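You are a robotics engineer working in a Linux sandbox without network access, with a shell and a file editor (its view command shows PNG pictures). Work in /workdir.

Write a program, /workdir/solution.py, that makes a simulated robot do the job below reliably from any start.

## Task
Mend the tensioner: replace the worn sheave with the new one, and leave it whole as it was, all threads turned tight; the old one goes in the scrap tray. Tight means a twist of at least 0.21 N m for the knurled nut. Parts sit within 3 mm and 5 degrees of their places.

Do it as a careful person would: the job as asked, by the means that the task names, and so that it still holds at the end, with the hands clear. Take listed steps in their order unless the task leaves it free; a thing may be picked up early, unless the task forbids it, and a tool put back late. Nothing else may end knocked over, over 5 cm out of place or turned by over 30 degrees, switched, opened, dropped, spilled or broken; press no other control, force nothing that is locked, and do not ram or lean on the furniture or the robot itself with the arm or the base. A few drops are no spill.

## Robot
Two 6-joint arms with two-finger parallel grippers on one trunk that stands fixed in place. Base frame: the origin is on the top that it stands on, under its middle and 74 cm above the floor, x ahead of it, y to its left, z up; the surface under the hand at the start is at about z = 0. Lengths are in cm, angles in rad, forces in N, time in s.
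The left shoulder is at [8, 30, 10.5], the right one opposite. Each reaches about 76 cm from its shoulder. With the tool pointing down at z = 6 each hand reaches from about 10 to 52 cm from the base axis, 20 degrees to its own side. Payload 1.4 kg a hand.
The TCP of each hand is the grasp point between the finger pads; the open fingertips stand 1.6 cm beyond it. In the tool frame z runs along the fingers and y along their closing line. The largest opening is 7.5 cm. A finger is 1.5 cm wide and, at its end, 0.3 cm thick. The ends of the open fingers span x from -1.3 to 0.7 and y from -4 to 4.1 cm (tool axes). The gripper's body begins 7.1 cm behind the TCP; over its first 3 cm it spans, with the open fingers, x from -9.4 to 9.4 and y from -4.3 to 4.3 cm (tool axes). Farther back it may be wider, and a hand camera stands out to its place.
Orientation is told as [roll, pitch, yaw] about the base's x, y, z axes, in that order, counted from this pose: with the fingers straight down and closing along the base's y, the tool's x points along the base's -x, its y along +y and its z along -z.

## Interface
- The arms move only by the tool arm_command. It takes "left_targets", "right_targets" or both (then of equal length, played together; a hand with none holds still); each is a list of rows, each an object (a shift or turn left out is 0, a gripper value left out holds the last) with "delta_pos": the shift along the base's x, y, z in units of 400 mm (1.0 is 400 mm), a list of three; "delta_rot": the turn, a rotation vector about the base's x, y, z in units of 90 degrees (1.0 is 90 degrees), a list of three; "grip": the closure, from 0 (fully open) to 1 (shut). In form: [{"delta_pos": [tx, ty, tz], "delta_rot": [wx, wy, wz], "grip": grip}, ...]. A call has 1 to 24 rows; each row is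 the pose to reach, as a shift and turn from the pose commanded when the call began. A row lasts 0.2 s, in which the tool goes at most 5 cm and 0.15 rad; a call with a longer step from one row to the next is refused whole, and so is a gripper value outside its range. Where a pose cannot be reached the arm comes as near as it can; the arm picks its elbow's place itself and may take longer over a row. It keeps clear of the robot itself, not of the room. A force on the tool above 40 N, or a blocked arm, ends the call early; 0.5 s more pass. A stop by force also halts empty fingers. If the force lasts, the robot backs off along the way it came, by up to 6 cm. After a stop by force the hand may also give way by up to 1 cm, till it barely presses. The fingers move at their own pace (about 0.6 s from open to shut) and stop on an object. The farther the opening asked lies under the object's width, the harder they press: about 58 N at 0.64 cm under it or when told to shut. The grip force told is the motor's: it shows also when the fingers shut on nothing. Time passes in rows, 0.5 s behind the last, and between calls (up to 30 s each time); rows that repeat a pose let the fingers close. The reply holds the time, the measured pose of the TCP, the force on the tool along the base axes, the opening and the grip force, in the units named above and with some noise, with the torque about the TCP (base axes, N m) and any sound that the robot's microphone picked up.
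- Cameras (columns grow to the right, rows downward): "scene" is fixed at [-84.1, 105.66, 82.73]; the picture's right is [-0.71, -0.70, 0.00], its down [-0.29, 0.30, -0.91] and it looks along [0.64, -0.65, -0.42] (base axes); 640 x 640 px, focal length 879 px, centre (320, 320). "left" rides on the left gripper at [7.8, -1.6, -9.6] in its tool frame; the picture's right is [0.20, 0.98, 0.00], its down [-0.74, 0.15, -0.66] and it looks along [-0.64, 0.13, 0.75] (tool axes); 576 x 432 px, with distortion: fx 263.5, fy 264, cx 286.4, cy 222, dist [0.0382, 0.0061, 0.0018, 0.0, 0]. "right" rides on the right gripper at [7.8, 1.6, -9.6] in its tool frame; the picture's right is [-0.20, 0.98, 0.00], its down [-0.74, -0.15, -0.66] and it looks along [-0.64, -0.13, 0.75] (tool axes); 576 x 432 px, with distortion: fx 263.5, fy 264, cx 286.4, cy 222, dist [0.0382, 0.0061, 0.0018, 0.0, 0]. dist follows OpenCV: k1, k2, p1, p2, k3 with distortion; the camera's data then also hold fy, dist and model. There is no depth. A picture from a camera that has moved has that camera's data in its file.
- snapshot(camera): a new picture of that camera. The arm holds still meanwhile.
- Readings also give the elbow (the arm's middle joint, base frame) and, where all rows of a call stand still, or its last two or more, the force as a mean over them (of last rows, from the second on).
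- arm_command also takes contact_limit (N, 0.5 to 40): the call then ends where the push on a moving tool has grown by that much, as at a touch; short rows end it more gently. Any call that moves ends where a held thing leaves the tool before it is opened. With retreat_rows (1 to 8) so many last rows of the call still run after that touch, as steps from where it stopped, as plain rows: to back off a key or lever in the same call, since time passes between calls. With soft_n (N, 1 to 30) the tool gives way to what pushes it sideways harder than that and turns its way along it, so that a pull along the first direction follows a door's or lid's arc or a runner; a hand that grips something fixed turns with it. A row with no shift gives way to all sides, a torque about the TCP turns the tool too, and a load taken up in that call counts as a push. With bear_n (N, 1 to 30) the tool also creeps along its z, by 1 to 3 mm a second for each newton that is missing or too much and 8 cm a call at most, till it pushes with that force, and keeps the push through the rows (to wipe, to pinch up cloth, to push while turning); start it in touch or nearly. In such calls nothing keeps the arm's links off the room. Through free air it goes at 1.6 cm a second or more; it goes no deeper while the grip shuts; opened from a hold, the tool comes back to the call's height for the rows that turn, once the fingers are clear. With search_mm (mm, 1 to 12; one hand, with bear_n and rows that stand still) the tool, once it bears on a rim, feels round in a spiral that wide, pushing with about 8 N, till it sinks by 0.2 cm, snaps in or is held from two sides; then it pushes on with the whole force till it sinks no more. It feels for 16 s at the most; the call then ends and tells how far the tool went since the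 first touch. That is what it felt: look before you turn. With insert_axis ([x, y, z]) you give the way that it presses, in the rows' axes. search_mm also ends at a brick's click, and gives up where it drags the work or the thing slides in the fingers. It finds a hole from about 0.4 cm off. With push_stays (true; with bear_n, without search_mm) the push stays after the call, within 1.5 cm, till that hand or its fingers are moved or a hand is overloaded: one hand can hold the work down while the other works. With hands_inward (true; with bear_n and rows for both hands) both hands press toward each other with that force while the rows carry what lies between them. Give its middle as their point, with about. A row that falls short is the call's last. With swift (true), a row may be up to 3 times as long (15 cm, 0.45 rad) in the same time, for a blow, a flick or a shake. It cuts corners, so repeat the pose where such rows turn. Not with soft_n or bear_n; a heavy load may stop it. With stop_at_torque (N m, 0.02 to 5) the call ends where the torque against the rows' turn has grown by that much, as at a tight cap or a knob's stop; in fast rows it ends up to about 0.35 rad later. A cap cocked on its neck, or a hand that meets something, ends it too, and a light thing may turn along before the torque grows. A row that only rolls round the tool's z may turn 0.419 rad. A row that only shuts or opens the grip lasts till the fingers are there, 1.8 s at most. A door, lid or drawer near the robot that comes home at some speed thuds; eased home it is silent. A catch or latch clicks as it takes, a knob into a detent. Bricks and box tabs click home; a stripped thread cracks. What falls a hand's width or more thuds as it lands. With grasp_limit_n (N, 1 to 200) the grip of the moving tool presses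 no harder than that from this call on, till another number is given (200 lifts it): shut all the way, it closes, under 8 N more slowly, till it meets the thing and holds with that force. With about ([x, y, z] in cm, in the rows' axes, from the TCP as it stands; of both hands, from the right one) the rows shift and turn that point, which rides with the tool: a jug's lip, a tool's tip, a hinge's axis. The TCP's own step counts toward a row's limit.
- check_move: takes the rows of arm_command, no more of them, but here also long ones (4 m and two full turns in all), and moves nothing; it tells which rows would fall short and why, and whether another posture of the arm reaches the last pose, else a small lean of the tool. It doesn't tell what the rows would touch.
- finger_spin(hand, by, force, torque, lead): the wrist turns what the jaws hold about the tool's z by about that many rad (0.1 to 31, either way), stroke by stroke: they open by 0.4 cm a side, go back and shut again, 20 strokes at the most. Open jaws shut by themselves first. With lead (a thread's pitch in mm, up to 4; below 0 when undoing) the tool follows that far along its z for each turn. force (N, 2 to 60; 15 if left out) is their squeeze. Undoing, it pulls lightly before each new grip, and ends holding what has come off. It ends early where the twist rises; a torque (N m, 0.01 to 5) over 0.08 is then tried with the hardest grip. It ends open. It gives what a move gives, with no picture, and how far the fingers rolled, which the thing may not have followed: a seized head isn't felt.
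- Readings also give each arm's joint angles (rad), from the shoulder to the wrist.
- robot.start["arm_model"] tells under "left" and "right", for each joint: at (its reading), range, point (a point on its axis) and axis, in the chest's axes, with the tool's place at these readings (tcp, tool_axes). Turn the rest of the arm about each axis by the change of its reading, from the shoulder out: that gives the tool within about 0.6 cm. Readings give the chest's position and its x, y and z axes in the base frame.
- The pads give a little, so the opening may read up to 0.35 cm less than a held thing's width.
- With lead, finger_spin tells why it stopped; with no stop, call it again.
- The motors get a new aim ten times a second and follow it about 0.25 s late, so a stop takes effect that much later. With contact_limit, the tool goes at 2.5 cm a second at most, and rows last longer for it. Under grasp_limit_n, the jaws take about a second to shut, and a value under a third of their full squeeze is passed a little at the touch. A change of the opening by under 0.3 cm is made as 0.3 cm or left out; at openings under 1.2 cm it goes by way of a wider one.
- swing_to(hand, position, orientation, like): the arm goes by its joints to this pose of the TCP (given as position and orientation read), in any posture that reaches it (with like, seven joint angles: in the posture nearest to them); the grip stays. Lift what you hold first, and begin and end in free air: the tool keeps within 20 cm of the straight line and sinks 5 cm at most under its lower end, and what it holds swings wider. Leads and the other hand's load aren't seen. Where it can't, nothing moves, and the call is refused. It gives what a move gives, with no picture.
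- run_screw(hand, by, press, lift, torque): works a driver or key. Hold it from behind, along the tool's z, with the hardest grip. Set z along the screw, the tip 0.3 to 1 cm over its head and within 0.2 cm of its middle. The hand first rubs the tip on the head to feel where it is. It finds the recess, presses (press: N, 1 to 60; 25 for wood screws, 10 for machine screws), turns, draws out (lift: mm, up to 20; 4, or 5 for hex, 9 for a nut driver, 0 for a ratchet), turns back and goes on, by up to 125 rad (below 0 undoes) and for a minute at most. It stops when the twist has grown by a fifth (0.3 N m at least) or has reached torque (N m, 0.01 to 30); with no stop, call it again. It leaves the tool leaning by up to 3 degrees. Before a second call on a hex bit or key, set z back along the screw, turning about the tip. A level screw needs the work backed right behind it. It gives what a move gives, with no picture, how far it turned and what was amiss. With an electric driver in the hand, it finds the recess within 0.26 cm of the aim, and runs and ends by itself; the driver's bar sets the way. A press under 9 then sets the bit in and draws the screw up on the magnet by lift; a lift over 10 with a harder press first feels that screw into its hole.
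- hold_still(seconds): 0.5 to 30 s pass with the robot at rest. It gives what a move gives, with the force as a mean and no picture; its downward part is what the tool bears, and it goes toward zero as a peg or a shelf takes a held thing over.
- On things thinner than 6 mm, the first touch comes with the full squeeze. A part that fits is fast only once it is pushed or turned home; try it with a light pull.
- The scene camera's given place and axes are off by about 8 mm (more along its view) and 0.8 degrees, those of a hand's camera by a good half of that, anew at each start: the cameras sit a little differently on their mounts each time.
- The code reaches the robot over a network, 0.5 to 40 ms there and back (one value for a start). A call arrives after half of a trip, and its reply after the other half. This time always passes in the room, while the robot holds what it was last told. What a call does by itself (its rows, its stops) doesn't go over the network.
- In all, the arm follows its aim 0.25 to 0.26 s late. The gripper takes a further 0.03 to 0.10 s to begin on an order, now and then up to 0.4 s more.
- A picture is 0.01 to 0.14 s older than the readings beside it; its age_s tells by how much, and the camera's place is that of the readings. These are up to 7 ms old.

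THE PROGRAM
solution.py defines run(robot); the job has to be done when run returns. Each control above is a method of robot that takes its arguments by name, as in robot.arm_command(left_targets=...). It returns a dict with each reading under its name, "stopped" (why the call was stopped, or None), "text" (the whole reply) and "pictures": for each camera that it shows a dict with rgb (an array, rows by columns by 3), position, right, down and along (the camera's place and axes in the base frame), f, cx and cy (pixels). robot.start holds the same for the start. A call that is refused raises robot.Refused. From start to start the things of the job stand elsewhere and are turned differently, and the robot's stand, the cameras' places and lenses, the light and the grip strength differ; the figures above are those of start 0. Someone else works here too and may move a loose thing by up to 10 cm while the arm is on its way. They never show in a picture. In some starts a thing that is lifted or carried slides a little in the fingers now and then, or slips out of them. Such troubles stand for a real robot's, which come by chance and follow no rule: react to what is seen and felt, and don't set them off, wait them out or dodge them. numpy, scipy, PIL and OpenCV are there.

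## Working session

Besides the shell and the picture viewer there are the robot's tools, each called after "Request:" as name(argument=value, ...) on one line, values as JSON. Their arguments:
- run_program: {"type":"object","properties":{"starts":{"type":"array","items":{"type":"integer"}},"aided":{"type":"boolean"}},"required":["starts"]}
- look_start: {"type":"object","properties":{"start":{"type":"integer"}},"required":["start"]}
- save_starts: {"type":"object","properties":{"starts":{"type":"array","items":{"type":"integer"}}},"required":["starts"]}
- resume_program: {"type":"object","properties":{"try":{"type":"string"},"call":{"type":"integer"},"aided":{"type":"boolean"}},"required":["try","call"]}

Start 0 reads:
t: 0.0
left_position: [39.63, 29.62, 11.4]
left_orientation: [-0.005, 0.025, 0.002]
left_ft_force: [-0.2, -0.4, -0.1]
left_ft_torque: [-0.02, 0.0, -0.02]
left_grip_width: 7.49
left_finger_force: 0.0
left_joint angles: [0.007, 0.447, 0.0, 1.325, 1.395, 1.566, 0.009]
left_elbow: [19.42, 29.9, 34.29]
right_position: [39.6, -29.61, 12.12]
right_orientation: [0.005, 0.038, -0.009]
right_ft_force: [1.0, 0.0, 0.3]
right_ft_torque: [0.0, 0.0, 0.01]
right_grip_width: 7.49
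right_finger_force: 0.1
right_joint angles: [0.007, 0.463, 0.0, 1.276, 1.442, 1.566, 0.016]
right_elbow: [19.81, -29.9, 34.1]
chest position: [0.01, -0.02, 10.51]
chest axes: [[1.0, 0.0, 0.0], [0.0, 1.0, 0.0], [0.0, 0.0, 1.0]]
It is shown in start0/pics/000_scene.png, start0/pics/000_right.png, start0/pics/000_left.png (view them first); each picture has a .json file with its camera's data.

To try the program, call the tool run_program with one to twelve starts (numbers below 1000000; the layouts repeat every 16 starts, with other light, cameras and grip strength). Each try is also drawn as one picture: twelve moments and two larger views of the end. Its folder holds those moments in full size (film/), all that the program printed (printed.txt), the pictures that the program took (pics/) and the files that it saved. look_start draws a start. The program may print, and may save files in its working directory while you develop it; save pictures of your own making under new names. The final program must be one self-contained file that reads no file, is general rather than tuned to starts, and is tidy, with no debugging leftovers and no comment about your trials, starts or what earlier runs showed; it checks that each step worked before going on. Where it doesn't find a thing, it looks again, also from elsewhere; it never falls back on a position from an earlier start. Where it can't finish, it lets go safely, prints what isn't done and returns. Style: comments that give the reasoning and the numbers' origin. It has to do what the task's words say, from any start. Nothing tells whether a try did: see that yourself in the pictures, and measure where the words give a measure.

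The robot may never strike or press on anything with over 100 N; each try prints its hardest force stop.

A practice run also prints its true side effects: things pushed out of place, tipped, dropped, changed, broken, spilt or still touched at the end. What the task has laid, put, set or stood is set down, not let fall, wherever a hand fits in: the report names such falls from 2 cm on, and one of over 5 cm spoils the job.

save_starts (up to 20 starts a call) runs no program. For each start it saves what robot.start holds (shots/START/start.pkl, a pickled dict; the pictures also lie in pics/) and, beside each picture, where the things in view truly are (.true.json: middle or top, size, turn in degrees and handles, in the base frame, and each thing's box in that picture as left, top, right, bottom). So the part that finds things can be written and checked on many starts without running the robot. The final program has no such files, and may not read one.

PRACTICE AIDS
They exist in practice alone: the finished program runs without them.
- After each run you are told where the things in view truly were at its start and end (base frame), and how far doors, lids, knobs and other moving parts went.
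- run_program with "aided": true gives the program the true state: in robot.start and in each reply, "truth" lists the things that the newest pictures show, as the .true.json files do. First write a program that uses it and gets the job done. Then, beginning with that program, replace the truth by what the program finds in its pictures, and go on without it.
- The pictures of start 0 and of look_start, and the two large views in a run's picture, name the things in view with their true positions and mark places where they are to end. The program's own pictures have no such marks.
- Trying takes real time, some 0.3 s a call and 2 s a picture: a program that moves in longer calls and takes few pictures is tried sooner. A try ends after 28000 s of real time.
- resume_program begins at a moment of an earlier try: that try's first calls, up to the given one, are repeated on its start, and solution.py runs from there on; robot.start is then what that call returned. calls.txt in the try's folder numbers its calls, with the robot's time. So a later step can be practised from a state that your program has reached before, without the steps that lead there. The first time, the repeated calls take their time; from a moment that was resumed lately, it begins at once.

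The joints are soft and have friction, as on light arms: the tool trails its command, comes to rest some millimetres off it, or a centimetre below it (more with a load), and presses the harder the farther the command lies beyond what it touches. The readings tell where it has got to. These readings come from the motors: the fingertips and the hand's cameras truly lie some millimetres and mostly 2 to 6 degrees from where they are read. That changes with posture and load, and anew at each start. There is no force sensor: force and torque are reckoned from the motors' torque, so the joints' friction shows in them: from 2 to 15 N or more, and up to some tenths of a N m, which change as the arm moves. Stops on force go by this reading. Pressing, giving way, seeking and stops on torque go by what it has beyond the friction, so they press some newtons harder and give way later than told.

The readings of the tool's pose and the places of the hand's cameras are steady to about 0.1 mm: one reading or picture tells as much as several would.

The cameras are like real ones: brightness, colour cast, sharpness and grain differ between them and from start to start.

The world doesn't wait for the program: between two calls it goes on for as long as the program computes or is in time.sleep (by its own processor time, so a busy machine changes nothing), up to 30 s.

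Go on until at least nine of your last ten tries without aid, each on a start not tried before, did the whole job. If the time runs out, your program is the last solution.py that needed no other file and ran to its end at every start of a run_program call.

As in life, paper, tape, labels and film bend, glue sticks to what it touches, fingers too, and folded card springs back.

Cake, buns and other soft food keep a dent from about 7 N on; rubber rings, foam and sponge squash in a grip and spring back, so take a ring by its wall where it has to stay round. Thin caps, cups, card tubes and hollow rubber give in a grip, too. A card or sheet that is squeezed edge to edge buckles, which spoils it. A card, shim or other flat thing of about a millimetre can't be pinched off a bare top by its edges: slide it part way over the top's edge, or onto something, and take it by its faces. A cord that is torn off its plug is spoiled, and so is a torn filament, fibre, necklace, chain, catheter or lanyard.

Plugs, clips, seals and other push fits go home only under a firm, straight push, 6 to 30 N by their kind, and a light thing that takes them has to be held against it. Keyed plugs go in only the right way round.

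```bash
cd /workdir; ls -laR . | head -50; cat start0/pics/*.json; nproc; free -g; python3 -V; pip list 2>/dev/null
```

```text
.:
total 16
drwxr-xr-x  4 agent agent 4096 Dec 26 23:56 .
drwxr-xr-x 22 root  root  4096 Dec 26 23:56 ..
drwxr-xr-x  2 agent agent 4096 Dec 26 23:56 pics
drwxr-xr-x  3 agent agent 4096 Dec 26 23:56 start0

./pics:
total 8
drwxr-xr-x 2 agent agent 4096 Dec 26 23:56 .
drwxr-xr-x 4 agent agent 4096 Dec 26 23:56 ..

./start0:
total 12
drwxr-xr-x 3 agent agent 4096 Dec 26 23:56 .
drwxr-xr-x 4 agent agent 4096 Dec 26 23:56 ..
drwxr-xr-x 2 agent agent 4096 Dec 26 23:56 pics

./start0/pics:
total 1160
drwxr-xr-x 2 agent agent   4096 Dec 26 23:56 .
drwxr-xr-x 3 agent agent   4096 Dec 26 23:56 ..
-rw-r--r-- 1 agent agent    268 Jan  1  1970 000_left.json
-rw-r--r-- 1 agent agent 222411 Jan  1  1970 000_left.png
-rw-r--r-- 1 agent agent    272 Jan  1  1970 000_right.json
-rw-r--r-- 1 agent agent 344910 Jan  1  1970 000_right.png
-rw-r--r-- 1 agent agent    197 Jan  1  1970 000_scene.json
-rw-r--r-- 1 agent agent 590963 Jan  1  1970 000_scene.png
{"position": [32.04, 28.08, 21.24], "right": [-0.2049, 0.9788, 0.0011], "down": [0.7547, 0.1574, 0.637], "along": [0.6232, 0.1313, -0.7709], "f": 263.5, "cx": 286.4, "cy": 222.0, "fy": 264.0, "dist": [0.0382, 0.0061, 0.0018, 0.0, 0], "model": "radial", "age_s": 0.123}{"position": [32.16, -27.94, 22.06], "right": [0.2104, 0.9776, -0.0026], "down": [0.7631, -0.1626, 0.6255], "along": [0.6111, -0.1335, -0.7803], "f": 263.5, "cx": 286.4, "cy": 222.0, "fy": 264.0, "dist": [0.0382, 0.0061, 0.0018, 0.0, 0], "model": "radial", "age_s": 0.103}{"position": [-84.1, 105.66, 82.73], "right": [-0.7129, -0.7012, 0.0], "down": [-0.2927, 0.2976, -0.9087], "along": [0.6372, -0.6478, -0.4175], "f": 879.2, "cx": 320.0, "cy": 320.0, "age_s":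 0.115}2
               total        used        free      shared  buff/cache   available
Mem:               3           0           3           0           0           3
Swap:              0           0           0
Python 3.13.15
```

View /workdir/start0/pics/000_scene.png

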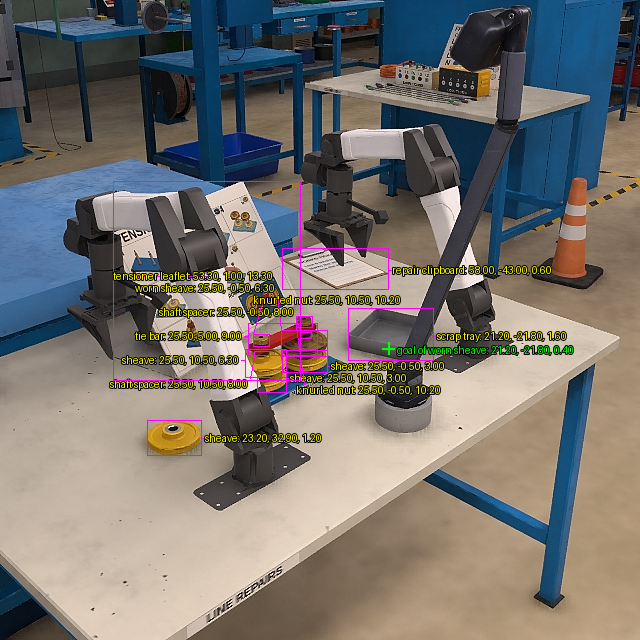

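View /workdir/start0/pics/000_right.png

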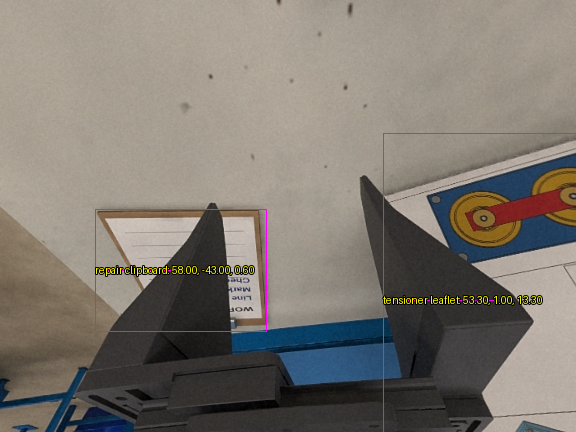

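View /workdir/start0/pics/000_left.png

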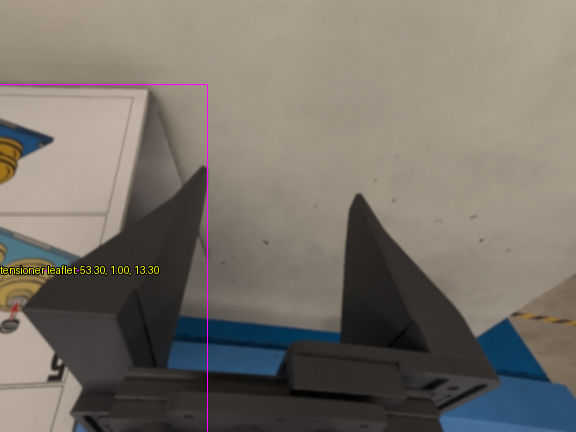

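Request:
save_starts(starts=[0,1,2,3,4,5,6,7,8,9,10,11,12,13,14,15])

```text
shots/0: start.pkl, pics/000_scene.true.json, pics/000_right.true.json, pics/000_left.true.json
shots/1: start.pkl, pics/000_scene.true.json, pics/000_right.true.json, pics/000_left.true.json
shots/2: start.pkl, pics/000_scene.true.json, pics/000_right.true.json, pics/000_left.true.json
shots/3: start.pkl, pics/000_scene.true.json, pics/000_right.true.json, pics/000_left.true.json
shots/4: start.pkl, pics/000_scene.true.json, pics/000_right.true.json, pics/000_left.true.json
shots/5: start.pkl, pics/000_scene.true.json, pics/000_right.true.json, pics/000_left.true.json
shots/6: start.pkl, pics/000_scene.true.json, pics/000_right.true.json, pics/000_left.true.json
shots/7: start.pkl, pics/000_scene.true.json, pics/000_right.true.json, pics/000_left.true.json
shots/8: start.pkl, pics/000_scene.true.json, pics/000_right.true.json, pics/000_left.true.json
shots/9: start.pkl, pics/000_scene.true.json, pics/000_right.true.json, pics/000_left.true.json
shots/10: start.pkl, pics/000_scene.true.json, pics/000_right.true.json, pics/000_left.true.json
shots/11: start.pkl, pics/000_scene.true.json, pics/000_right.true.json, pics/000_left.true.json
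shots/12: start.pkl, pics/000_scene.true.json, pics/000_right.true.json, pics/000_left.true.json
shots/13: start.pkl, pics/000_scene.true.json, pics/000_right.true.json, pics/000_left.true.json
shots/14: start.pkl, pics/000_scene.true.json, pics/000_right.true.json, pics/000_left.true.json
shots/15: start.pkl, pics/000_scene.true.json, pics/000_right.true.json, pics/000_left.true.json
```

```bash
cd /workdir; ls -R shots/0; cat shots/0/pics/000_scene.true.json; echo; python3 -c "
import pickle
d=pickle.load(open('shots/0/start.pkl','rb'))
for k,v in d.items():
    if k=='pictures':
        for c,p in v.items(): print(c,{a:(b.shape if a=='rgb' else b) for a,b in p.items()})
    else: print(k,repr(v))
"; python3 -c "import numpy,scipy,cv2,PIL;print(numpy.__version__,scipy.__version__,cv2.__version__,PIL.__version__)"
```

```text
shots/0:
pics
start.pkl

shots/0/pics:
000_left.json
000_left.png
000_left.true.json
000_right.json
000_right.png
000_right.true.json
000_scene.json
000_scene.png
000_scene.true.json
{"time_s": 0.0, "things": [{"name": "sheave", "centre": [25.5, 10.5, 3.0], "size": [9.0, 9.0, 2.4], "yaw": -90.0, "tilt": 0, "foot_top_z": [1.8, 4.2], "box": [257, 369, 286, 392]}, {"name": "sheave", "centre": [25.5, -0.5, 3.0], "size": [9.0, 9.0, 2.4], "yaw": -90.0, "tilt": 0, "foot_top_z": [1.8, 4.2], "box": [282, 350, 327, 372]}, {"name": "sheave", "centre": [25.5, 10.5, 6.3], "size": [9.0, 9.0, 2.4], "yaw": -90.0, "tilt": 0, "foot_top_z": [5.1, 7.5], "box": [245, 349, 286, 377]}, {"name": "shaft spacer", "centre": [25.5, 10.5, 8.0], "size": [2.7, 2.7, 0.9], "yaw": -90.0, "tilt": 0, "foot_top_z": [7.5, 8.4], "box": [254, 351, 269, 357]}, {"name": "sheave", "centre": [23.2, 32.9, 1.2], "size": [9.0, 9.0, 2.4], "yaw": 83.0, "tilt": 0, "foot_top_z": [0.0, 2.4], "box":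 [147, 420, 201, 455]}, {"name": "shaft spacer", "centre": [25.5, -0.5, 8.0], "size": [2.7, 2.7, 0.9], "yaw": -90.0, "tilt": 0, "foot_top_z": [7.5, 8.4], "box": [300, 332, 311, 338]}, {"name": "tie bar", "centre": [25.5, 5.0, 9.0], "size": [15.0, 3.0, 1.0], "yaw": -90.0, "tilt": 0, "foot_top_z": [8.5, 9.5], "box": [248, 323, 317, 355]}, {"name": "knurled nut", "centre": [25.5, 10.5, 10.2], "size": [3.0, 3.0, 1.4], "yaw": -90.0, "tilt": 0, "foot_top_z": [9.5, 10.9], "box": [253, 334, 269, 346]}, {"name": "knurled nut", "centre": [25.5, -0.5, 10.2], "size": [3.0, 3.0, 1.4], "yaw": -90.0, "tilt": 0, "foot_top_z": [9.5, 10.9], "box": [296, 316, 312, 327]}, {"name": "worn sheave", "centre": [25.5, -0.5, 6.3], "size": [9.0, 9.0, 2.4], "yaw": -90.0, "tilt": 0, "foot_top_z": [5.1, 7.5], "box": [281, 330, 327, 356]}, {"name": "scrap", "top": [21.2, -21.8, 0.4], "size": [14.4, 12.9], "yaw": -73.0}, {"name": "scrap tray", "centre": [21.2, -21.8, 1.6], "size": [15.0, 13.5, 3.2], "yaw": -73.0, "tilt": 0, "foot_top_z": [0.0, 3.2], "box": [348, 308, 433, 360]}, {"name": "repair clipboard", "centre": [58.0, -43.0, 0.6], "size": [16.0, 23.0, 1.2], "yaw": -99.0, "tilt": 0, "foot_top_z": [0.0, 1.2], "box": [282, 248, 388, 289]}, {"name": "tensioner leaflet", "centre": [53.3, 1.0, 13.3], "size": [42.0, 19.3, 26.5], "yaw": -78.0, "tilt": 0, "foot_top_z": [0.0, 26.5], "box": [113, 181, 300, 380]}]}
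stopped None
text 't: 0.0\nleft_position: [39.63, 29.62, 11.4]\nleft_orientation: [-0.005, 0.025, 0.002]\nleft_ft_force: [-0.2, -0.4, -0.1]\nleft_ft_torque: [-0.02, 0.0, -0.02]\nleft_grip_width: 7.49\nleft_finger_force: 0.0\nleft_joint angles: [0.007, 0.447, 0.0, 1.325, 1.395, 1.566, 0.009]\nleft_elbow: [19.42, 29.9, 34.29]\nright_position: [39.6, -29.61, 12.12]\nright_orientation: [0.005, 0.038, -0.009]\nright_ft_force: [1.0, 0.0, 0.3]\nright_ft_torque: [0.0, 0.0, 0.01]\nright_grip_width: 7.49\nright_finger_force: 0.1\nright_joint angles: [0.007, 0.463, 0.0, 1.276, 1.442, 1.566, 0.016]\nright_elbow: [19.81, -29.9, 34.1]\nchest position: [0.01, -0.02, 10.51]\nchest axes: [[1.0, 0.0, 0.0], [0.0, 1.0, 0.0], [0.0, 0.0, 1.0]]'
t 0.0
left_position [39.63, 29.62, 11.4]
left_orientation [-0.005, 0.025, 0.002]
left_ft_force [-0.2, -0.4, -0.1]
left_ft_torque [-0.02, 0.0, -0.02]
left_grip_width 7.49
left_finger_force 0.0
left_joint angles [0.007, 0.447, 0.0, 1.325, 1.395, 1.566, 0.009]
left_elbow [19.42, 29.9, 34.29]
right_position [39.6, -29.61, 12.12]
right_orientation [0.005, 0.038, -0.009]
right_ft_force [1.0, 0.0, 0.3]
right_ft_torque [0.0, 0.0, 0.01]
right_grip_width 7.49
right_finger_force 0.1
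right_joint angles [0.007, 0.463, 0.0, 1.276, 1.442, 1.566, 0.016]
right_elbow [19.81, -29.9, 34.1]
chest position [0.01, -0.02, 10.51]
chest axes [[1.0, 0.0, 0.0], [0.0, 1.0, 0.0], [0.0, 0.0, 1.0]]
scene {'position': array([-84.1 , 105.66,  82.73]), 'right': array([-0.7129, -0.7012,  0.    ]), 'down': array([-0.2927,  0.2976, -0.9087]), 'along': array([ 0.6372, -0.6478, -0.4175]), 'f': 879.2, 'cx': 320.0, 'cy': 320.0, 'age_s': 0.115, 'rgb': (640, 640, 3)}
right {'position': array([ 32.16, -27.94,  22.06]), 'right': array([ 0.2104,  0.9776, -0.0026]), 'down': array([ 0.7631, -0.1626,  0.6255]), 'along': array([ 0.6111, -0.1335, -0.7803]), 'f': 263.5, 'cx': 286.4, 'cy': 222.0, 'fy': 264.0, 'dist': array([0.0382, 0.0061, 0.0018, 0.    , 0.    ]), 'model': 'radial', 'age_s': 0.103, 'rgb': (432, 576, 3)}
left {'position': array([32.04, 28.08, 21.24]), 'right': array([-0.2049,  0.9788,  0.0011]), 'down': array([0.7547, 0.1574, 0.637 ]), 'along': array([ 0.6232,  0.1313, -0.7709]), 'f': 263.5, 'cx': 286.4, 'cy': 222.0, 'fy': 264.0, 'dist': array([0.0382, 0.0061, 0.0018, 0.    , 0.    ]), 'model': 'radial', 'age_s': 0.123, 'rgb': (432, 576, 3)}
arm_model {'left': {'at': [0.0075, 0.44698, 0.0, 1.32383, 1.39487, 1.56521, 0.00855], 'range': [[-2.58309, 3.01942], [-1.53589, 2.05949], [0.0, 0.0], [0.03491, 3.05433], [-1.53589, 1.53589], [0.03491, 3.10669], [-2.05949, 2.05949]], 'point': [[6.0, 30.0, -4.09], [8.0, 29.98, 0.0], [8.0, 29.98, 0.0], [19.41, 29.9, 23.81], [44.61, 29.71, 24.82], [48.38, 29.68, 17.33], [44.35, 29.69, 13.89]], 'axis': [[0.0, 0.0, -1.0], [0.0075, 1.0, 0.0], [0.0, 0.0, 0.0], [0.0075, 1.0, 0.0], [0.0075, 1.0, 0.0], [0.9997, -0.0075, -0.0241], [0.0242, 0.0054, 0.9997]], 'slides': [False, False, False, False, False, False, False], 'tcp': [39.63, 29.62, 0.9], 'tool_axes':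 [[-0.9997, -0.001, 0.0242], [-0.0011, 1.0, -0.0054], [-0.0242, -0.0054, -0.9997]]}, 'right': {'at': [0.00698, 0.46269, 0.0, 1.27618, 1.44164, 1.56573, 0.01553], 'range': [[-2.58309, 3.01942], [-1.53589, 2.05949], [0.0, 0.0], [0.03491, 3.05433], [-1.53589, 1.53589], [0.03491, 3.10669], [-2.05949, 2.05949]], 'point': [[6.0, -30.0, -4.09], [8.0, -29.98, 0.0], [8.0, -29.98, 0.0], [19.78, -29.9, 23.63], [44.94, -29.72, 25.45], [48.6, -29.7, 17.9], [44.52, -29.71, 14.53]], 'axis': [[0.0, 0.0, 1.0], [-0.0071, 1.0, 0.0], [0.0, 0.0, 0.0], [-0.0071, 1.0, 0.0], [-0.0071, 1.0, 0.0], [-0.9992, -0.007, 0.0387], [-0.0388, 0.0048, -0.9992]], 'slides': [False, False, False, False, False, False, False], 'tcp': [39.61, -29.61, 1.61], 'tool_axes': [[-0.9992, 0.0085, 0.0388], [0.0087, 1.0, 0.0045], [-0.0388, 0.0048, -0.9992]]}}
2.3.5 1.16.1 4.12.0 12.3.0
```

```bash
cd /workdir; python3 -c "
import json,pickle
import numpy as np
for s in range(16):
    t=json.load(open(f'shots/{s}/pics/000_scene.true.json'))
    d=pickle.load(open(f'shots/{s}/start.pkl','rb'))
    print('---',s,d['scene']['position'] if 'scene' in d else d['pictures']['scene']['position'], d['pictures']['scene']['f'], d['left_position'],d['right_position'],d['chest position'], d['pictures']['left']['f'])
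    for th in t['things']:
        if th['name'] in('scrap',): continue
        print('  ',th['name'],th.get('centre'),th['size'],th['yaw'])
"
python3 -c "
from PIL import Image
ims=[Image.open(f'shots/{s}/pics/000_scene.png') for s in range(16)]
for k in range(4):
    W=Image.new('RGB',(1280,1280))
    for i in range(4): W.paste(ims[k*4+i],((i%2)*640,(i//2)*640))
    W.save(f'pics/scenes{k}.png')
"
```

```text
--- 0 [-84.1  105.66  82.73] 879.2 [39.63, 29.62, 11.4] [39.6, -29.61, 12.12] [0.01, -0.02, 10.51] 263.5
   sheave [25.5, 10.5, 3.0] [9.0, 9.0, 2.4] -90.0
   sheave [25.5, -0.5, 3.0] [9.0, 9.0, 2.4] -90.0
   sheave [25.5, 10.5, 6.3] [9.0, 9.0, 2.4] -90.0
   shaft spacer [25.5, 10.5, 8.0] [2.7, 2.7, 0.9] -90.0
   sheave [23.2, 32.9, 1.2] [9.0, 9.0, 2.4] 83.0
   shaft spacer [25.5, -0.5, 8.0] [2.7, 2.7, 0.9] -90.0
   tie bar [25.5, 5.0, 9.0] [15.0, 3.0, 1.0] -90.0
   knurled nut [25.5, 10.5, 10.2] [3.0, 3.0, 1.4] -90.0
   knurled nut [25.5, -0.5, 10.2] [3.0, 3.0, 1.4] -90.0
   worn sheave [25.5, -0.5, 6.3] [9.0, 9.0, 2.4] -90.0
   scrap tray [21.2, -21.8, 1.6] [15.0, 13.5, 3.2] -73.0
   repair clipboard [58.0, -43.0, 0.6] [16.0, 23.0, 1.2] -99.0
   tensioner leaflet [53.3, 1.0, 13.3] [42.0, 19.3, 26.5] -78.0
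--- 1 [-66.68  87.34 115.57] 879.2 [39.81, 29.62, 11.29] [39.79, -29.66, 11.97] [0.02, -0.01, 10.51] 263.5
   sheave [30.5, 0.5, 3.0] [9.0, 9.0, 2.4] -90.0
   sheave [30.5, -10.5, 3.0] [9.0, 9.0, 2.4] -90.0
   sheave [30.5, 0.5, 6.3] [9.0, 9.0, 2.4] -90.0
   sheave [31.9, 20.1, 1.2] [9.0, 9.0, 2.4] 78.0
   tie bar [30.5, -5.0, 9.0] [15.0, 3.0, 1.0] -90.0
   knurled nut [30.5, 0.5, 10.2] [3.0, 3.0, 1.4] -90.0
   knurled nut [30.5, -10.5, 10.2] [3.0, 3.0, 1.4] -90.0
   worn sheave [30.5, -10.5, 6.3] [9.0, 9.0, 2.4] -90.0
   scrap tray [23.9, -25.7, 1.6] [15.0, 13.5, 3.2] -91.0
   tensioner leaflet [56.4, -6.4, 13.3] [42.0, 19.3, 26.5] -74.0
   sheave grease tin [68.0, 40.0, 3.8] [8.8, 8.8, 7.5] -131.0
   repair clipboard [63.0, -53.0, 0.6] [16.0, 23.0, 1.2] -99.0
--- 2 [  7.74   8.78 104.65] 539.8 [39.8, 29.6, 11.28] [39.78, -29.63, 11.97] [0.01, -0.0, 10.5] 263.5
   sheave [30.5, 0.5, 3.0] [9.0, 9.0, 2.4] -90.0
   sheave [30.5, -10.5, 3.0] [9.0, 9.0, 2.4] -90.0
   sheave [30.5, 0.5, 6.3] [9.0, 9.0, 2.4] -90.0
   sheave [9.3, 12.9, 1.2] [9.0, 9.0, 2.4] -123.0
   tie bar [30.5, -5.0, 9.0] [15.0, 3.0, 1.0] -90.0
   knurled nut [30.5, 0.5, 10.2] [3.0, 3.0, 1.4] -90.0
   knurled nut [30.5, -10.5, 10.2] [3.0, 3.0, 1.4] -90.0
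   worn sheave [30.5, -10.5, 6.3] [9.0, 9.0, 2.4] -90.0
   scrap tray [22.5, -33.6, 1.6] [15.0, 13.5, 3.2] -107.0
   sheave grease tin [68.0, 40.0, 3.8] [8.8, 8.8, 7.5] -131.0
   tensioner leaflet [63.3, 7.9, 13.3] [42.0, 19.3, 26.5] -90.0
   repair clipboard [63.0, -53.0, 0.6] [16.0, 23.0, 1.2] -99.0
--- 3 [-16.08  50.22 117.92] 879.2 [39.72, 29.66, 12.0] [39.57, -29.64, 12.65] [0.01, -0.01, 10.51] 263.5
   sheave [25.5, -4.5, 3.0] [9.0, 9.0, 2.4] -90.0
   sheave [25.5, -15.5, 3.0] [9.0, 9.0, 2.4] -90.0
   sheave [25.5, -4.5, 6.3] [9.0, 9.0, 2.4] -90.0
   sheave [14.2, 18.3, 1.2] [9.0, 9.0, 2.4] -4.0
   tie bar [25.5, -10.0, 9.0] [15.0, 3.0, 1.0] -90.0
   knurled nut [25.5, -4.5, 10.2] [3.0, 3.0, 1.4] -90.0
   knurled nut [25.5, -15.5, 10.2] [3.0, 3.0, 1.4] -90.0
   worn sheave [25.5, -15.5, 6.3] [9.0, 9.0, 2.4] -90.0
   scrap tray [37.9, -32.0, 1.6] [15.0, 13.5, 3.2] -93.0
   sheave grease tin [63.0, 35.0, 3.8] [8.8, 8.8, 7.5] -131.0
   tensioner leaflet [59.6, -7.3, 13.3] [42.0, 19.3, 26.5] -90.0
   repair clipboard [58.0, -58.0, 0.6] [16.0, 23.0, 1.2] -99.0
--- 4 [-71.55  97.28  99.65] 879.2 [30.86, 29.74, 11.72] [39.85, -29.59, 11.82] [0.0, -0.0, 10.51] 263.5
   sheave [25.5, 0.5, 3.0] [9.0, 9.0, 2.4] -90.0
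   sheave [25.5, -10.5, 3.0] [9.0, 9.0, 2.4] -90.0
   sheave [25.5, 0.5, 6.3] [9.0, 9.0, 2.4] -90.0
   shaft spacer [25.5, 0.5, 8.0] [2.7, 2.7, 0.9] -90.0
   sheave [9.0, 14.1, 1.2] [9.0, 9.0, 2.4] -131.0
   tie bar [25.5, -5.0, 9.0] [15.0, 3.0, 1.0] -90.0
   knurled nut [25.5, 0.5, 10.2] [3.0, 3.0, 1.4] -90.0
   knurled nut [25.5, -10.5, 10.2] [3.0, 3.0, 1.4] -90.0
   worn sheave [25.5, -10.5, 6.3] [9.0, 9.0, 2.4] -90.0
   scrap tray [25.1, -28.5, 1.6] [15.0, 13.5, 3.2] -88.0
   tensioner leaflet [49.1, 8.7, 13.3] [42.0, 19.3, 26.5] -86.0
   repair clipboard [58.0, -53.0, 0.6] [16.0, 23.0, 1.2] -99.0
   sheave grease tin [63.0, 40.0, 3.8] [8.8, 8.8, 7.5] -131.0
--- 5 [-23.96 -35.95  77.43] 787.5 [39.9, 29.58, 10.15] [39.5, -29.65, 12.34] [0.02, 0.0, 10.49] 263.5
   sheave [30.5, 10.5, 3.0] [9.0, 9.0, 2.4] -90.0
   sheave [30.5, -0.5, 3.0] [9.0, 9.0, 2.4] -90.0
   sheave [30.5, 10.5, 6.3] [9.0, 9.0, 2.4] -90.0
   shaft spacer [30.5, 10.5, 8.0] [2.7, 2.7, 0.9] -90.0
   sheave [25.7, 25.6, 1.2] [9.0, 9.0, 2.4] 142.0
   shaft spacer [30.5, -0.5, 8.0] [2.7, 2.7, 0.9] -90.0
   tie bar [30.5, 5.0, 9.0] [15.0, 3.0, 1.0] -90.0
   knurled nut [30.5, 10.5, 10.2] [3.0, 3.0, 1.4] -90.0
   knurled nut [30.5, -0.5, 10.2] [3.0, 3.0, 1.4] -90.0
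   worn sheave [30.5, -0.5, 6.3] [9.0, 9.0, 2.4] -90.0
   scrap tray [23.2, -23.8, 1.6] [15.0, 13.5, 3.2] -76.0
   tensioner leaflet [54.4, 2.7, 13.3] [42.0, 19.3, 26.5] -108.0
   repair clipboard [63.0, -43.0, 0.6] [16.0, 23.0, 1.2] -99.0
   sheave grease tin [68.0, 50.0, 3.8] [8.8, 8.8, 7.5] -131.0
--- 6 [-20.79  45.41  74.44] 765.7 [39.77, 29.63, 10.17] [39.67, -29.64, 12.05] [-0.0, -0.01, 10.51] 263.5
   sheave [30.5, -4.5, 3.0] [9.0, 9.0, 2.4] -90.0
   sheave [30.5, -15.5, 3.0] [9.0, 9.0, 2.4] -90.0
   sheave [30.5, -4.5, 6.3] [9.0, 9.0, 2.4] -90.0
   shaft spacer [30.5, -4.5, 8.0] [2.7, 2.7, 0.9] -90.0
   sheave [17.6, 12.3, 1.2] [9.0, 9.0, 2.4] 13.0
   shaft spacer [30.5, -15.5, 8.0] [2.7, 2.7, 0.9] -90.0
   tie bar [30.5, -10.0, 9.0] [15.0, 3.0, 1.0] -90.0
   knurled nut [30.5, -4.5, 10.2] [3.0, 3.0, 1.4] -90.0
   knurled nut [30.5, -15.5, 10.2] [3.0, 3.0, 1.4] -90.0
   worn sheave [30.5, -15.5, 6.3] [9.0, 9.0, 2.4] -90.0
   scrap tray [23.8, -36.6, 1.6] [15.0, 13.5, 3.2] -70.0
   tensioner leaflet [52.8, -9.0, 13.3] [42.0, 19.3, 26.5] -86.0
   sheave grease tin [68.0, 35.0, 3.8] [8.8, 8.8, 7.5] -131.0
   repair clipboard [63.0, -58.0, 0.6] [16.0, 23.0, 1.2] -99.0
--- 7 [-14.73 -46.32  78.28] 796.5 [39.87, 29.6, 11.15] [39.87, -29.65, 11.89] [-0.01, 0.01, 10.48] 263.5
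   sheave [30.5, 15.5, 3.0] [9.0, 9.0, 2.4] -90.0
   sheave [30.5, 4.5, 3.0] [9.0, 9.0, 2.4] -90.0
   sheave [30.5, 15.5, 6.3] [9.0, 9.0, 2.4] -90.0
   sheave [28.9, 33.1, 1.2] [9.0, 9.0, 2.4] 111.0
   shaft spacer [30.5, 4.5, 8.0] [2.7, 2.7, 0.9] -90.0
   tie bar [30.5, 10.0, 9.0] [15.0, 3.0, 1.0] -90.0
   knurled nut [30.5, 15.5, 10.2] [3.0, 3.0, 1.4] -90.0
   knurled nut [30.5, 4.5, 10.2] [3.0, 3.0, 1.4] -90.0
   worn sheave [30.5, 4.5, 6.3] [9.0, 9.0, 2.4] -90.0
   tensioner leaflet [53.6, 21.3, 13.3] [42.0, 19.3, 26.5] -100.0
   scrap tray [27.6, -11.7, 1.6] [15.0, 13.5, 3.2] -102.0
   repair clipboard [63.0, -38.0, 0.6] [16.0, 23.0, 1.2] -99.0
   sheave grease tin [68.0, 55.0, 3.8] [8.8, 8.8, 7.5] -131.0
--- 8 [ -1.55  72.46 108.94] 879.2 [39.76, 29.66, 11.21] [39.8, -29.66, 11.9] [0.03, -0.0, 10.51] 263.5
   sheave [30.5, -4.5, 3.0] [9.0, 9.0, 2.4] -90.0
   sheave [30.5, -15.5, 3.0] [9.0, 9.0, 2.4] -90.0
   sheave [30.5, -4.5, 6.3] [9.0, 9.0, 2.4] -90.0
   sheave [13.3, 10.5, 1.2] [9.0, 9.0, 2.4] -22.0
   tie bar [30.5, -10.0, 9.0] [15.0, 3.0, 1.0] -90.0
   knurled nut [30.5, -4.5, 10.2] [3.0, 3.0, 1.4] -90.0
   knurled nut [30.5, -15.5, 10.2] [3.0, 3.0, 1.4] -90.0
   worn sheave [30.5, -15.5, 6.3] [9.0, 9.0, 2.4] -90.0
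   scrap tray [22.8, -36.3, 1.6] [15.0, 13.5, 3.2] -81.0
   tensioner leaflet [60.0, -14.9, 13.3] [42.0, 19.3, 26.5] -102.0
   sheave grease tin [68.0, 35.0, 3.8] [8.8, 8.8, 7.5] -131.0
   repair clipboard [63.0, -58.0, 0.6] [16.0, 23.0, 1.2] -99.0
--- 9 [-24.29 -57.91  59.64] 796.5 [39.29, 29.62, 11.4] [39.9, -29.61, 11.89] [0.0, 0.01, 10.48] 263.5
   sheave [30.5, 5.5, 3.0] [9.0, 9.0, 2.4] -90.0
   sheave [30.5, -5.5, 3.0] [9.0, 9.0, 2.4] -90.0
   sheave [30.5, 5.5, 6.3] [9.0, 9.0, 2.4] -90.0
   shaft spacer [30.5, 5.5, 8.0] [2.7, 2.7, 0.9] -90.0
   sheave [27.8, 22.6, 1.2] [9.0, 9.0, 2.4] -116.0
   shaft spacer [30.5, -5.5, 8.0] [2.7, 2.7, 0.9] -90.0
   tie bar [30.5, 0.0, 9.0] [15.0, 3.0, 1.0] -90.0
   knurled nut [30.5, 5.5, 10.2] [3.0, 3.0, 1.4] -90.0
   knurled nut [30.5, -5.5, 10.2] [3.0, 3.0, 1.4] -90.0
   worn sheave [30.5, -5.5, 6.3] [9.0, 9.0, 2.4] -90.0
   tensioner leaflet [52.3, 9.9, 13.3] [42.0, 19.3, 26.5] -89.0
   scrap tray [20.1, -23.0, 1.6] [15.0, 13.5, 3.2] -84.0
   repair clipboard [63.0, -48.0, 0.6] [16.0, 23.0, 1.2] -99.0
   sheave grease tin [68.0, 45.0, 3.8] [8.8, 8.8, 7.5] -131.0
--- 10 [-26.63  30.23  74.33] 679.5 [39.82, 29.6, 11.28] [39.82, -29.69, 12.0] [-0.01, -0.01, 10.48] 263.5
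   sheave [30.5, 5.5, 3.0] [9.0, 9.0, 2.4] -90.0
   sheave [30.5, -5.5, 3.0] [9.0, 9.0, 2.4] -90.0
   sheave [30.5, 5.5, 6.3] [9.0, 9.0, 2.4] -90.0
   shaft spacer [30.5, 5.5, 8.0] [2.7, 2.7, 0.9] -90.0
   sheave [34.1, 23.8, 1.2] [9.0, 9.0, 2.4] -172.0
   shaft spacer [30.5, -5.5, 8.0] [2.7, 2.7, 0.9] -90.0
   tie bar [30.5, 0.0, 9.0] [15.0, 3.0, 1.0] -90.0
   knurled nut [30.5, 5.5, 10.2] [3.0, 3.0, 1.4] -90.0
   knurled nut [30.5, -5.5, 10.2] [3.0, 3.0, 1.4] -90.0
   worn sheave [30.5, -5.5, 6.3] [9.0, 9.0, 2.4] -90.0
   scrap tray [28.1, -22.9, 1.6] [15.0, 13.5, 3.2] -77.0
   tensioner leaflet [56.3, -9.9, 13.3] [42.0, 19.3, 26.5] -74.0
   repair clipboard [63.0, -48.0, 0.6] [16.0, 23.0, 1.2] -99.0
   sheave grease tin [68.0, 45.0, 3.8] [8.8, 8.8, 7.5] -131.0
--- 11 [-32.58 -40.64  66.58] 824.9 [39.78, 29.7, 11.36] [39.82, -29.66, 12.01] [0.0, 0.0, 10.5] 263.5
   sheave [30.5, 10.5, 3.0] [9.0, 9.0, 2.4] -90.0
   sheave [30.5, -0.5, 3.0] [9.0, 9.0, 2.4] -90.0
   sheave [30.5, 10.5, 6.3] [9.0, 9.0, 2.4] -90.0
   shaft spacer [30.5, 10.5, 8.0] [2.7, 2.7, 0.9] -90.0
   sheave [33.4, 31.2, 1.2] [9.0, 9.0, 2.4] 11.0
   shaft spacer [30.5, -0.5, 8.0] [2.7, 2.7, 0.9] -90.0
   tie bar [30.5, 5.0, 9.0] [15.0, 3.0, 1.0] -90.0
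   knurled nut [30.5, 10.5, 10.2] [3.0, 3.0, 1.4] -90.0
   knurled nut [30.5, -0.5, 10.2] [3.0, 3.0, 1.4] -90.0
   worn sheave [30.5, -0.5, 6.3] [9.0, 9.0, 2.4] -90.0
   scrap tray [24.9, -21.8, 1.6] [15.0, 13.5, 3.2] -67.0
   repair clipboard [63.0, -43.0, 0.6] [16.0, 23.0, 1.2] -99.0
   tensioner leaflet [52.5, -1.4, 13.3] [42.0, 19.3, 26.5] -107.0
   sheave grease tin [68.0, 50.0, 3.8] [8.8, 8.8, 7.5] -131.0
--- 12 [-33.73  41.35  61.4 ] 574.5 [39.87, 29.63, 11.31] [39.66, -29.63, 12.63] [-0.01, -0.01, 10.49] 263.5
   sheave [30.5, -4.5, 3.0] [9.0, 9.0, 2.4] -90.0
   sheave [30.5, -15.5, 3.0] [9.0, 9.0, 2.4] -90.0
   sheave [30.5, -4.5, 6.3] [9.0, 9.0, 2.4] -90.0
   shaft spacer [30.5, -4.5, 8.0] [2.7, 2.7, 0.9] -90.0
   sheave [30.3, 13.3, 1.2] [9.0, 9.0, 2.4] -125.0
   shaft spacer [30.5, -15.5, 8.0] [2.7, 2.7, 0.9] -90.0
   tie bar [30.5, -10.0, 9.0] [15.0, 3.0, 1.0] -90.0
   knurled nut [30.5, -4.5, 10.2] [3.0, 3.0, 1.4] -90.0
   knurled nut [30.5, -15.5, 10.2] [3.0, 3.0, 1.4] -90.0
   worn sheave [30.5, -15.5, 6.3] [9.0, 9.0, 2.4] -90.0
   scrap tray [27.9, -33.2, 1.6] [15.0, 13.5, 3.2] -114.0
   sheave grease tin [68.0, 35.0, 3.8] [8.8, 8.8, 7.5] -131.0
   tensioner leaflet [52.9, -1.1, 13.3] [42.0, 19.3, 26.5] -83.0
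   repair clipboard [63.0, -58.0, 0.6] [16.0, 23.0, 1.2] -99.0
--- 13 [-13.67 -67.86 103.57] 879.2 [39.65, 29.62, 11.23] [39.87, -29.68, 11.9] [0.01, 0.0, 10.48] 263.5
   sheave [30.5, 15.5, 3.0] [9.0, 9.0, 2.4] -90.0
   sheave [30.5, 4.5, 3.0] [9.0, 9.0, 2.4] -90.0
   sheave [30.5, 15.5, 6.3] [9.0, 9.0, 2.4] -90.0
   sheave [25.9, 34.1, 1.2] [9.0, 9.0, 2.4] 127.0
   tie bar [30.5, 10.0, 9.0] [15.0, 3.0, 1.0] -90.0
   knurled nut [30.5, 15.5, 10.2] [3.0, 3.0, 1.4] -90.0
   knurled nut [30.5, 4.5, 10.2] [3.0, 3.0, 1.4] -90.0
   worn sheave [30.5, 4.5, 6.3] [9.0, 9.0, 2.4] -90.0
   scrap tray [36.6, -11.0, 1.6] [15.0, 13.5, 3.2] -76.0
   repair clipboard [63.0, -38.0, 0.6] [16.0, 23.0, 1.2] -99.0
   tensioner leaflet [59.8, 8.1, 13.3] [42.0, 19.3, 26.5] -85.0
   sheave grease tin [68.0, 55.0, 3.8] [8.8, 8.8, 7.5] -131.0
--- 14 [-11.5   41.94  85.64] 614.4 [39.75, 29.68, 11.19] [39.86, -29.67, 11.91] [0.01, -0.01, 10.5] 263.5
   sheave [30.5, 15.5, 3.0] [9.0, 9.0, 2.4] -90.0
   sheave [30.5, 4.5, 3.0] [9.0, 9.0, 2.4] -90.0
   sheave [30.5, 15.5, 6.3] [9.0, 9.0, 2.4] -90.0
   sheave [21.3, 35.4, 1.2] [9.0, 9.0, 2.4] -24.0
   tie bar [30.5, 10.0, 9.0] [15.0, 3.0, 1.0] -90.0
   knurled nut [30.5, 15.5, 10.2] [3.0, 3.0, 1.4] -90.0
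   knurled nut [30.5, 4.5, 10.2] [3.0, 3.0, 1.4] -90.0
   worn sheave [30.5, 4.5, 6.3] [9.0, 9.0, 2.4] -90.0
   scrap tray [30.4, -18.9, 1.6] [15.0, 13.5, 3.2] -84.0
   tensioner leaflet [56.0, 20.1, 13.3] [42.0, 19.3, 26.5] -83.0
   repair clipboard [63.0, -38.0, 0.6] [16.0, 23.0, 1.2] -99.0
--- 15 [-30.97 -41.61  71.25] 837.8 [39.75, 29.65, 10.44] [39.98, -29.66, 11.62] [-0.01, 0.0, 10.5] 263.5
   sheave [30.5, 15.5, 3.0] [9.0, 9.0, 2.4] -90.0
   sheave [30.5, 4.5, 3.0] [9.0, 9.0, 2.4] -90.0
   sheave [30.5, 15.5, 6.3] [9.0, 9.0, 2.4] -90.0
   shaft spacer [30.5, 15.5, 8.0] [2.7, 2.7, 0.9] -90.0
   sheave [34.7, 33.9, 1.2] [9.0, 9.0, 2.4] -110.0
   shaft spacer [30.5, 4.5, 8.0] [2.7, 2.7, 0.9] -90.0
   tie bar [30.5, 10.0, 9.0] [15.0, 3.0, 1.0] -90.0
   knurled nut [30.5, 15.5, 10.2] [3.0, 3.0, 1.4] -90.0
   knurled nut [30.5, 4.5, 10.2] [3.0, 3.0, 1.4] -90.0
   worn sheave [30.5, 4.5, 6.3] [9.0, 9.0, 2.4] -90.0
   repair clipboard [63.0, -38.0, 0.6] [16.0, 23.0, 1.2] -99.0
   scrap tray [17.4, -11.1, 1.6] [15.0, 13.5, 3.2] -79.0
   tensioner leaflet [60.7, 5.0, 13.3] [42.0, 19.3, 26.5] -94.0
   sheave grease tin [68.0, 55.0, 3.8] [8.8, 8.8, 7.5] -131.0
```

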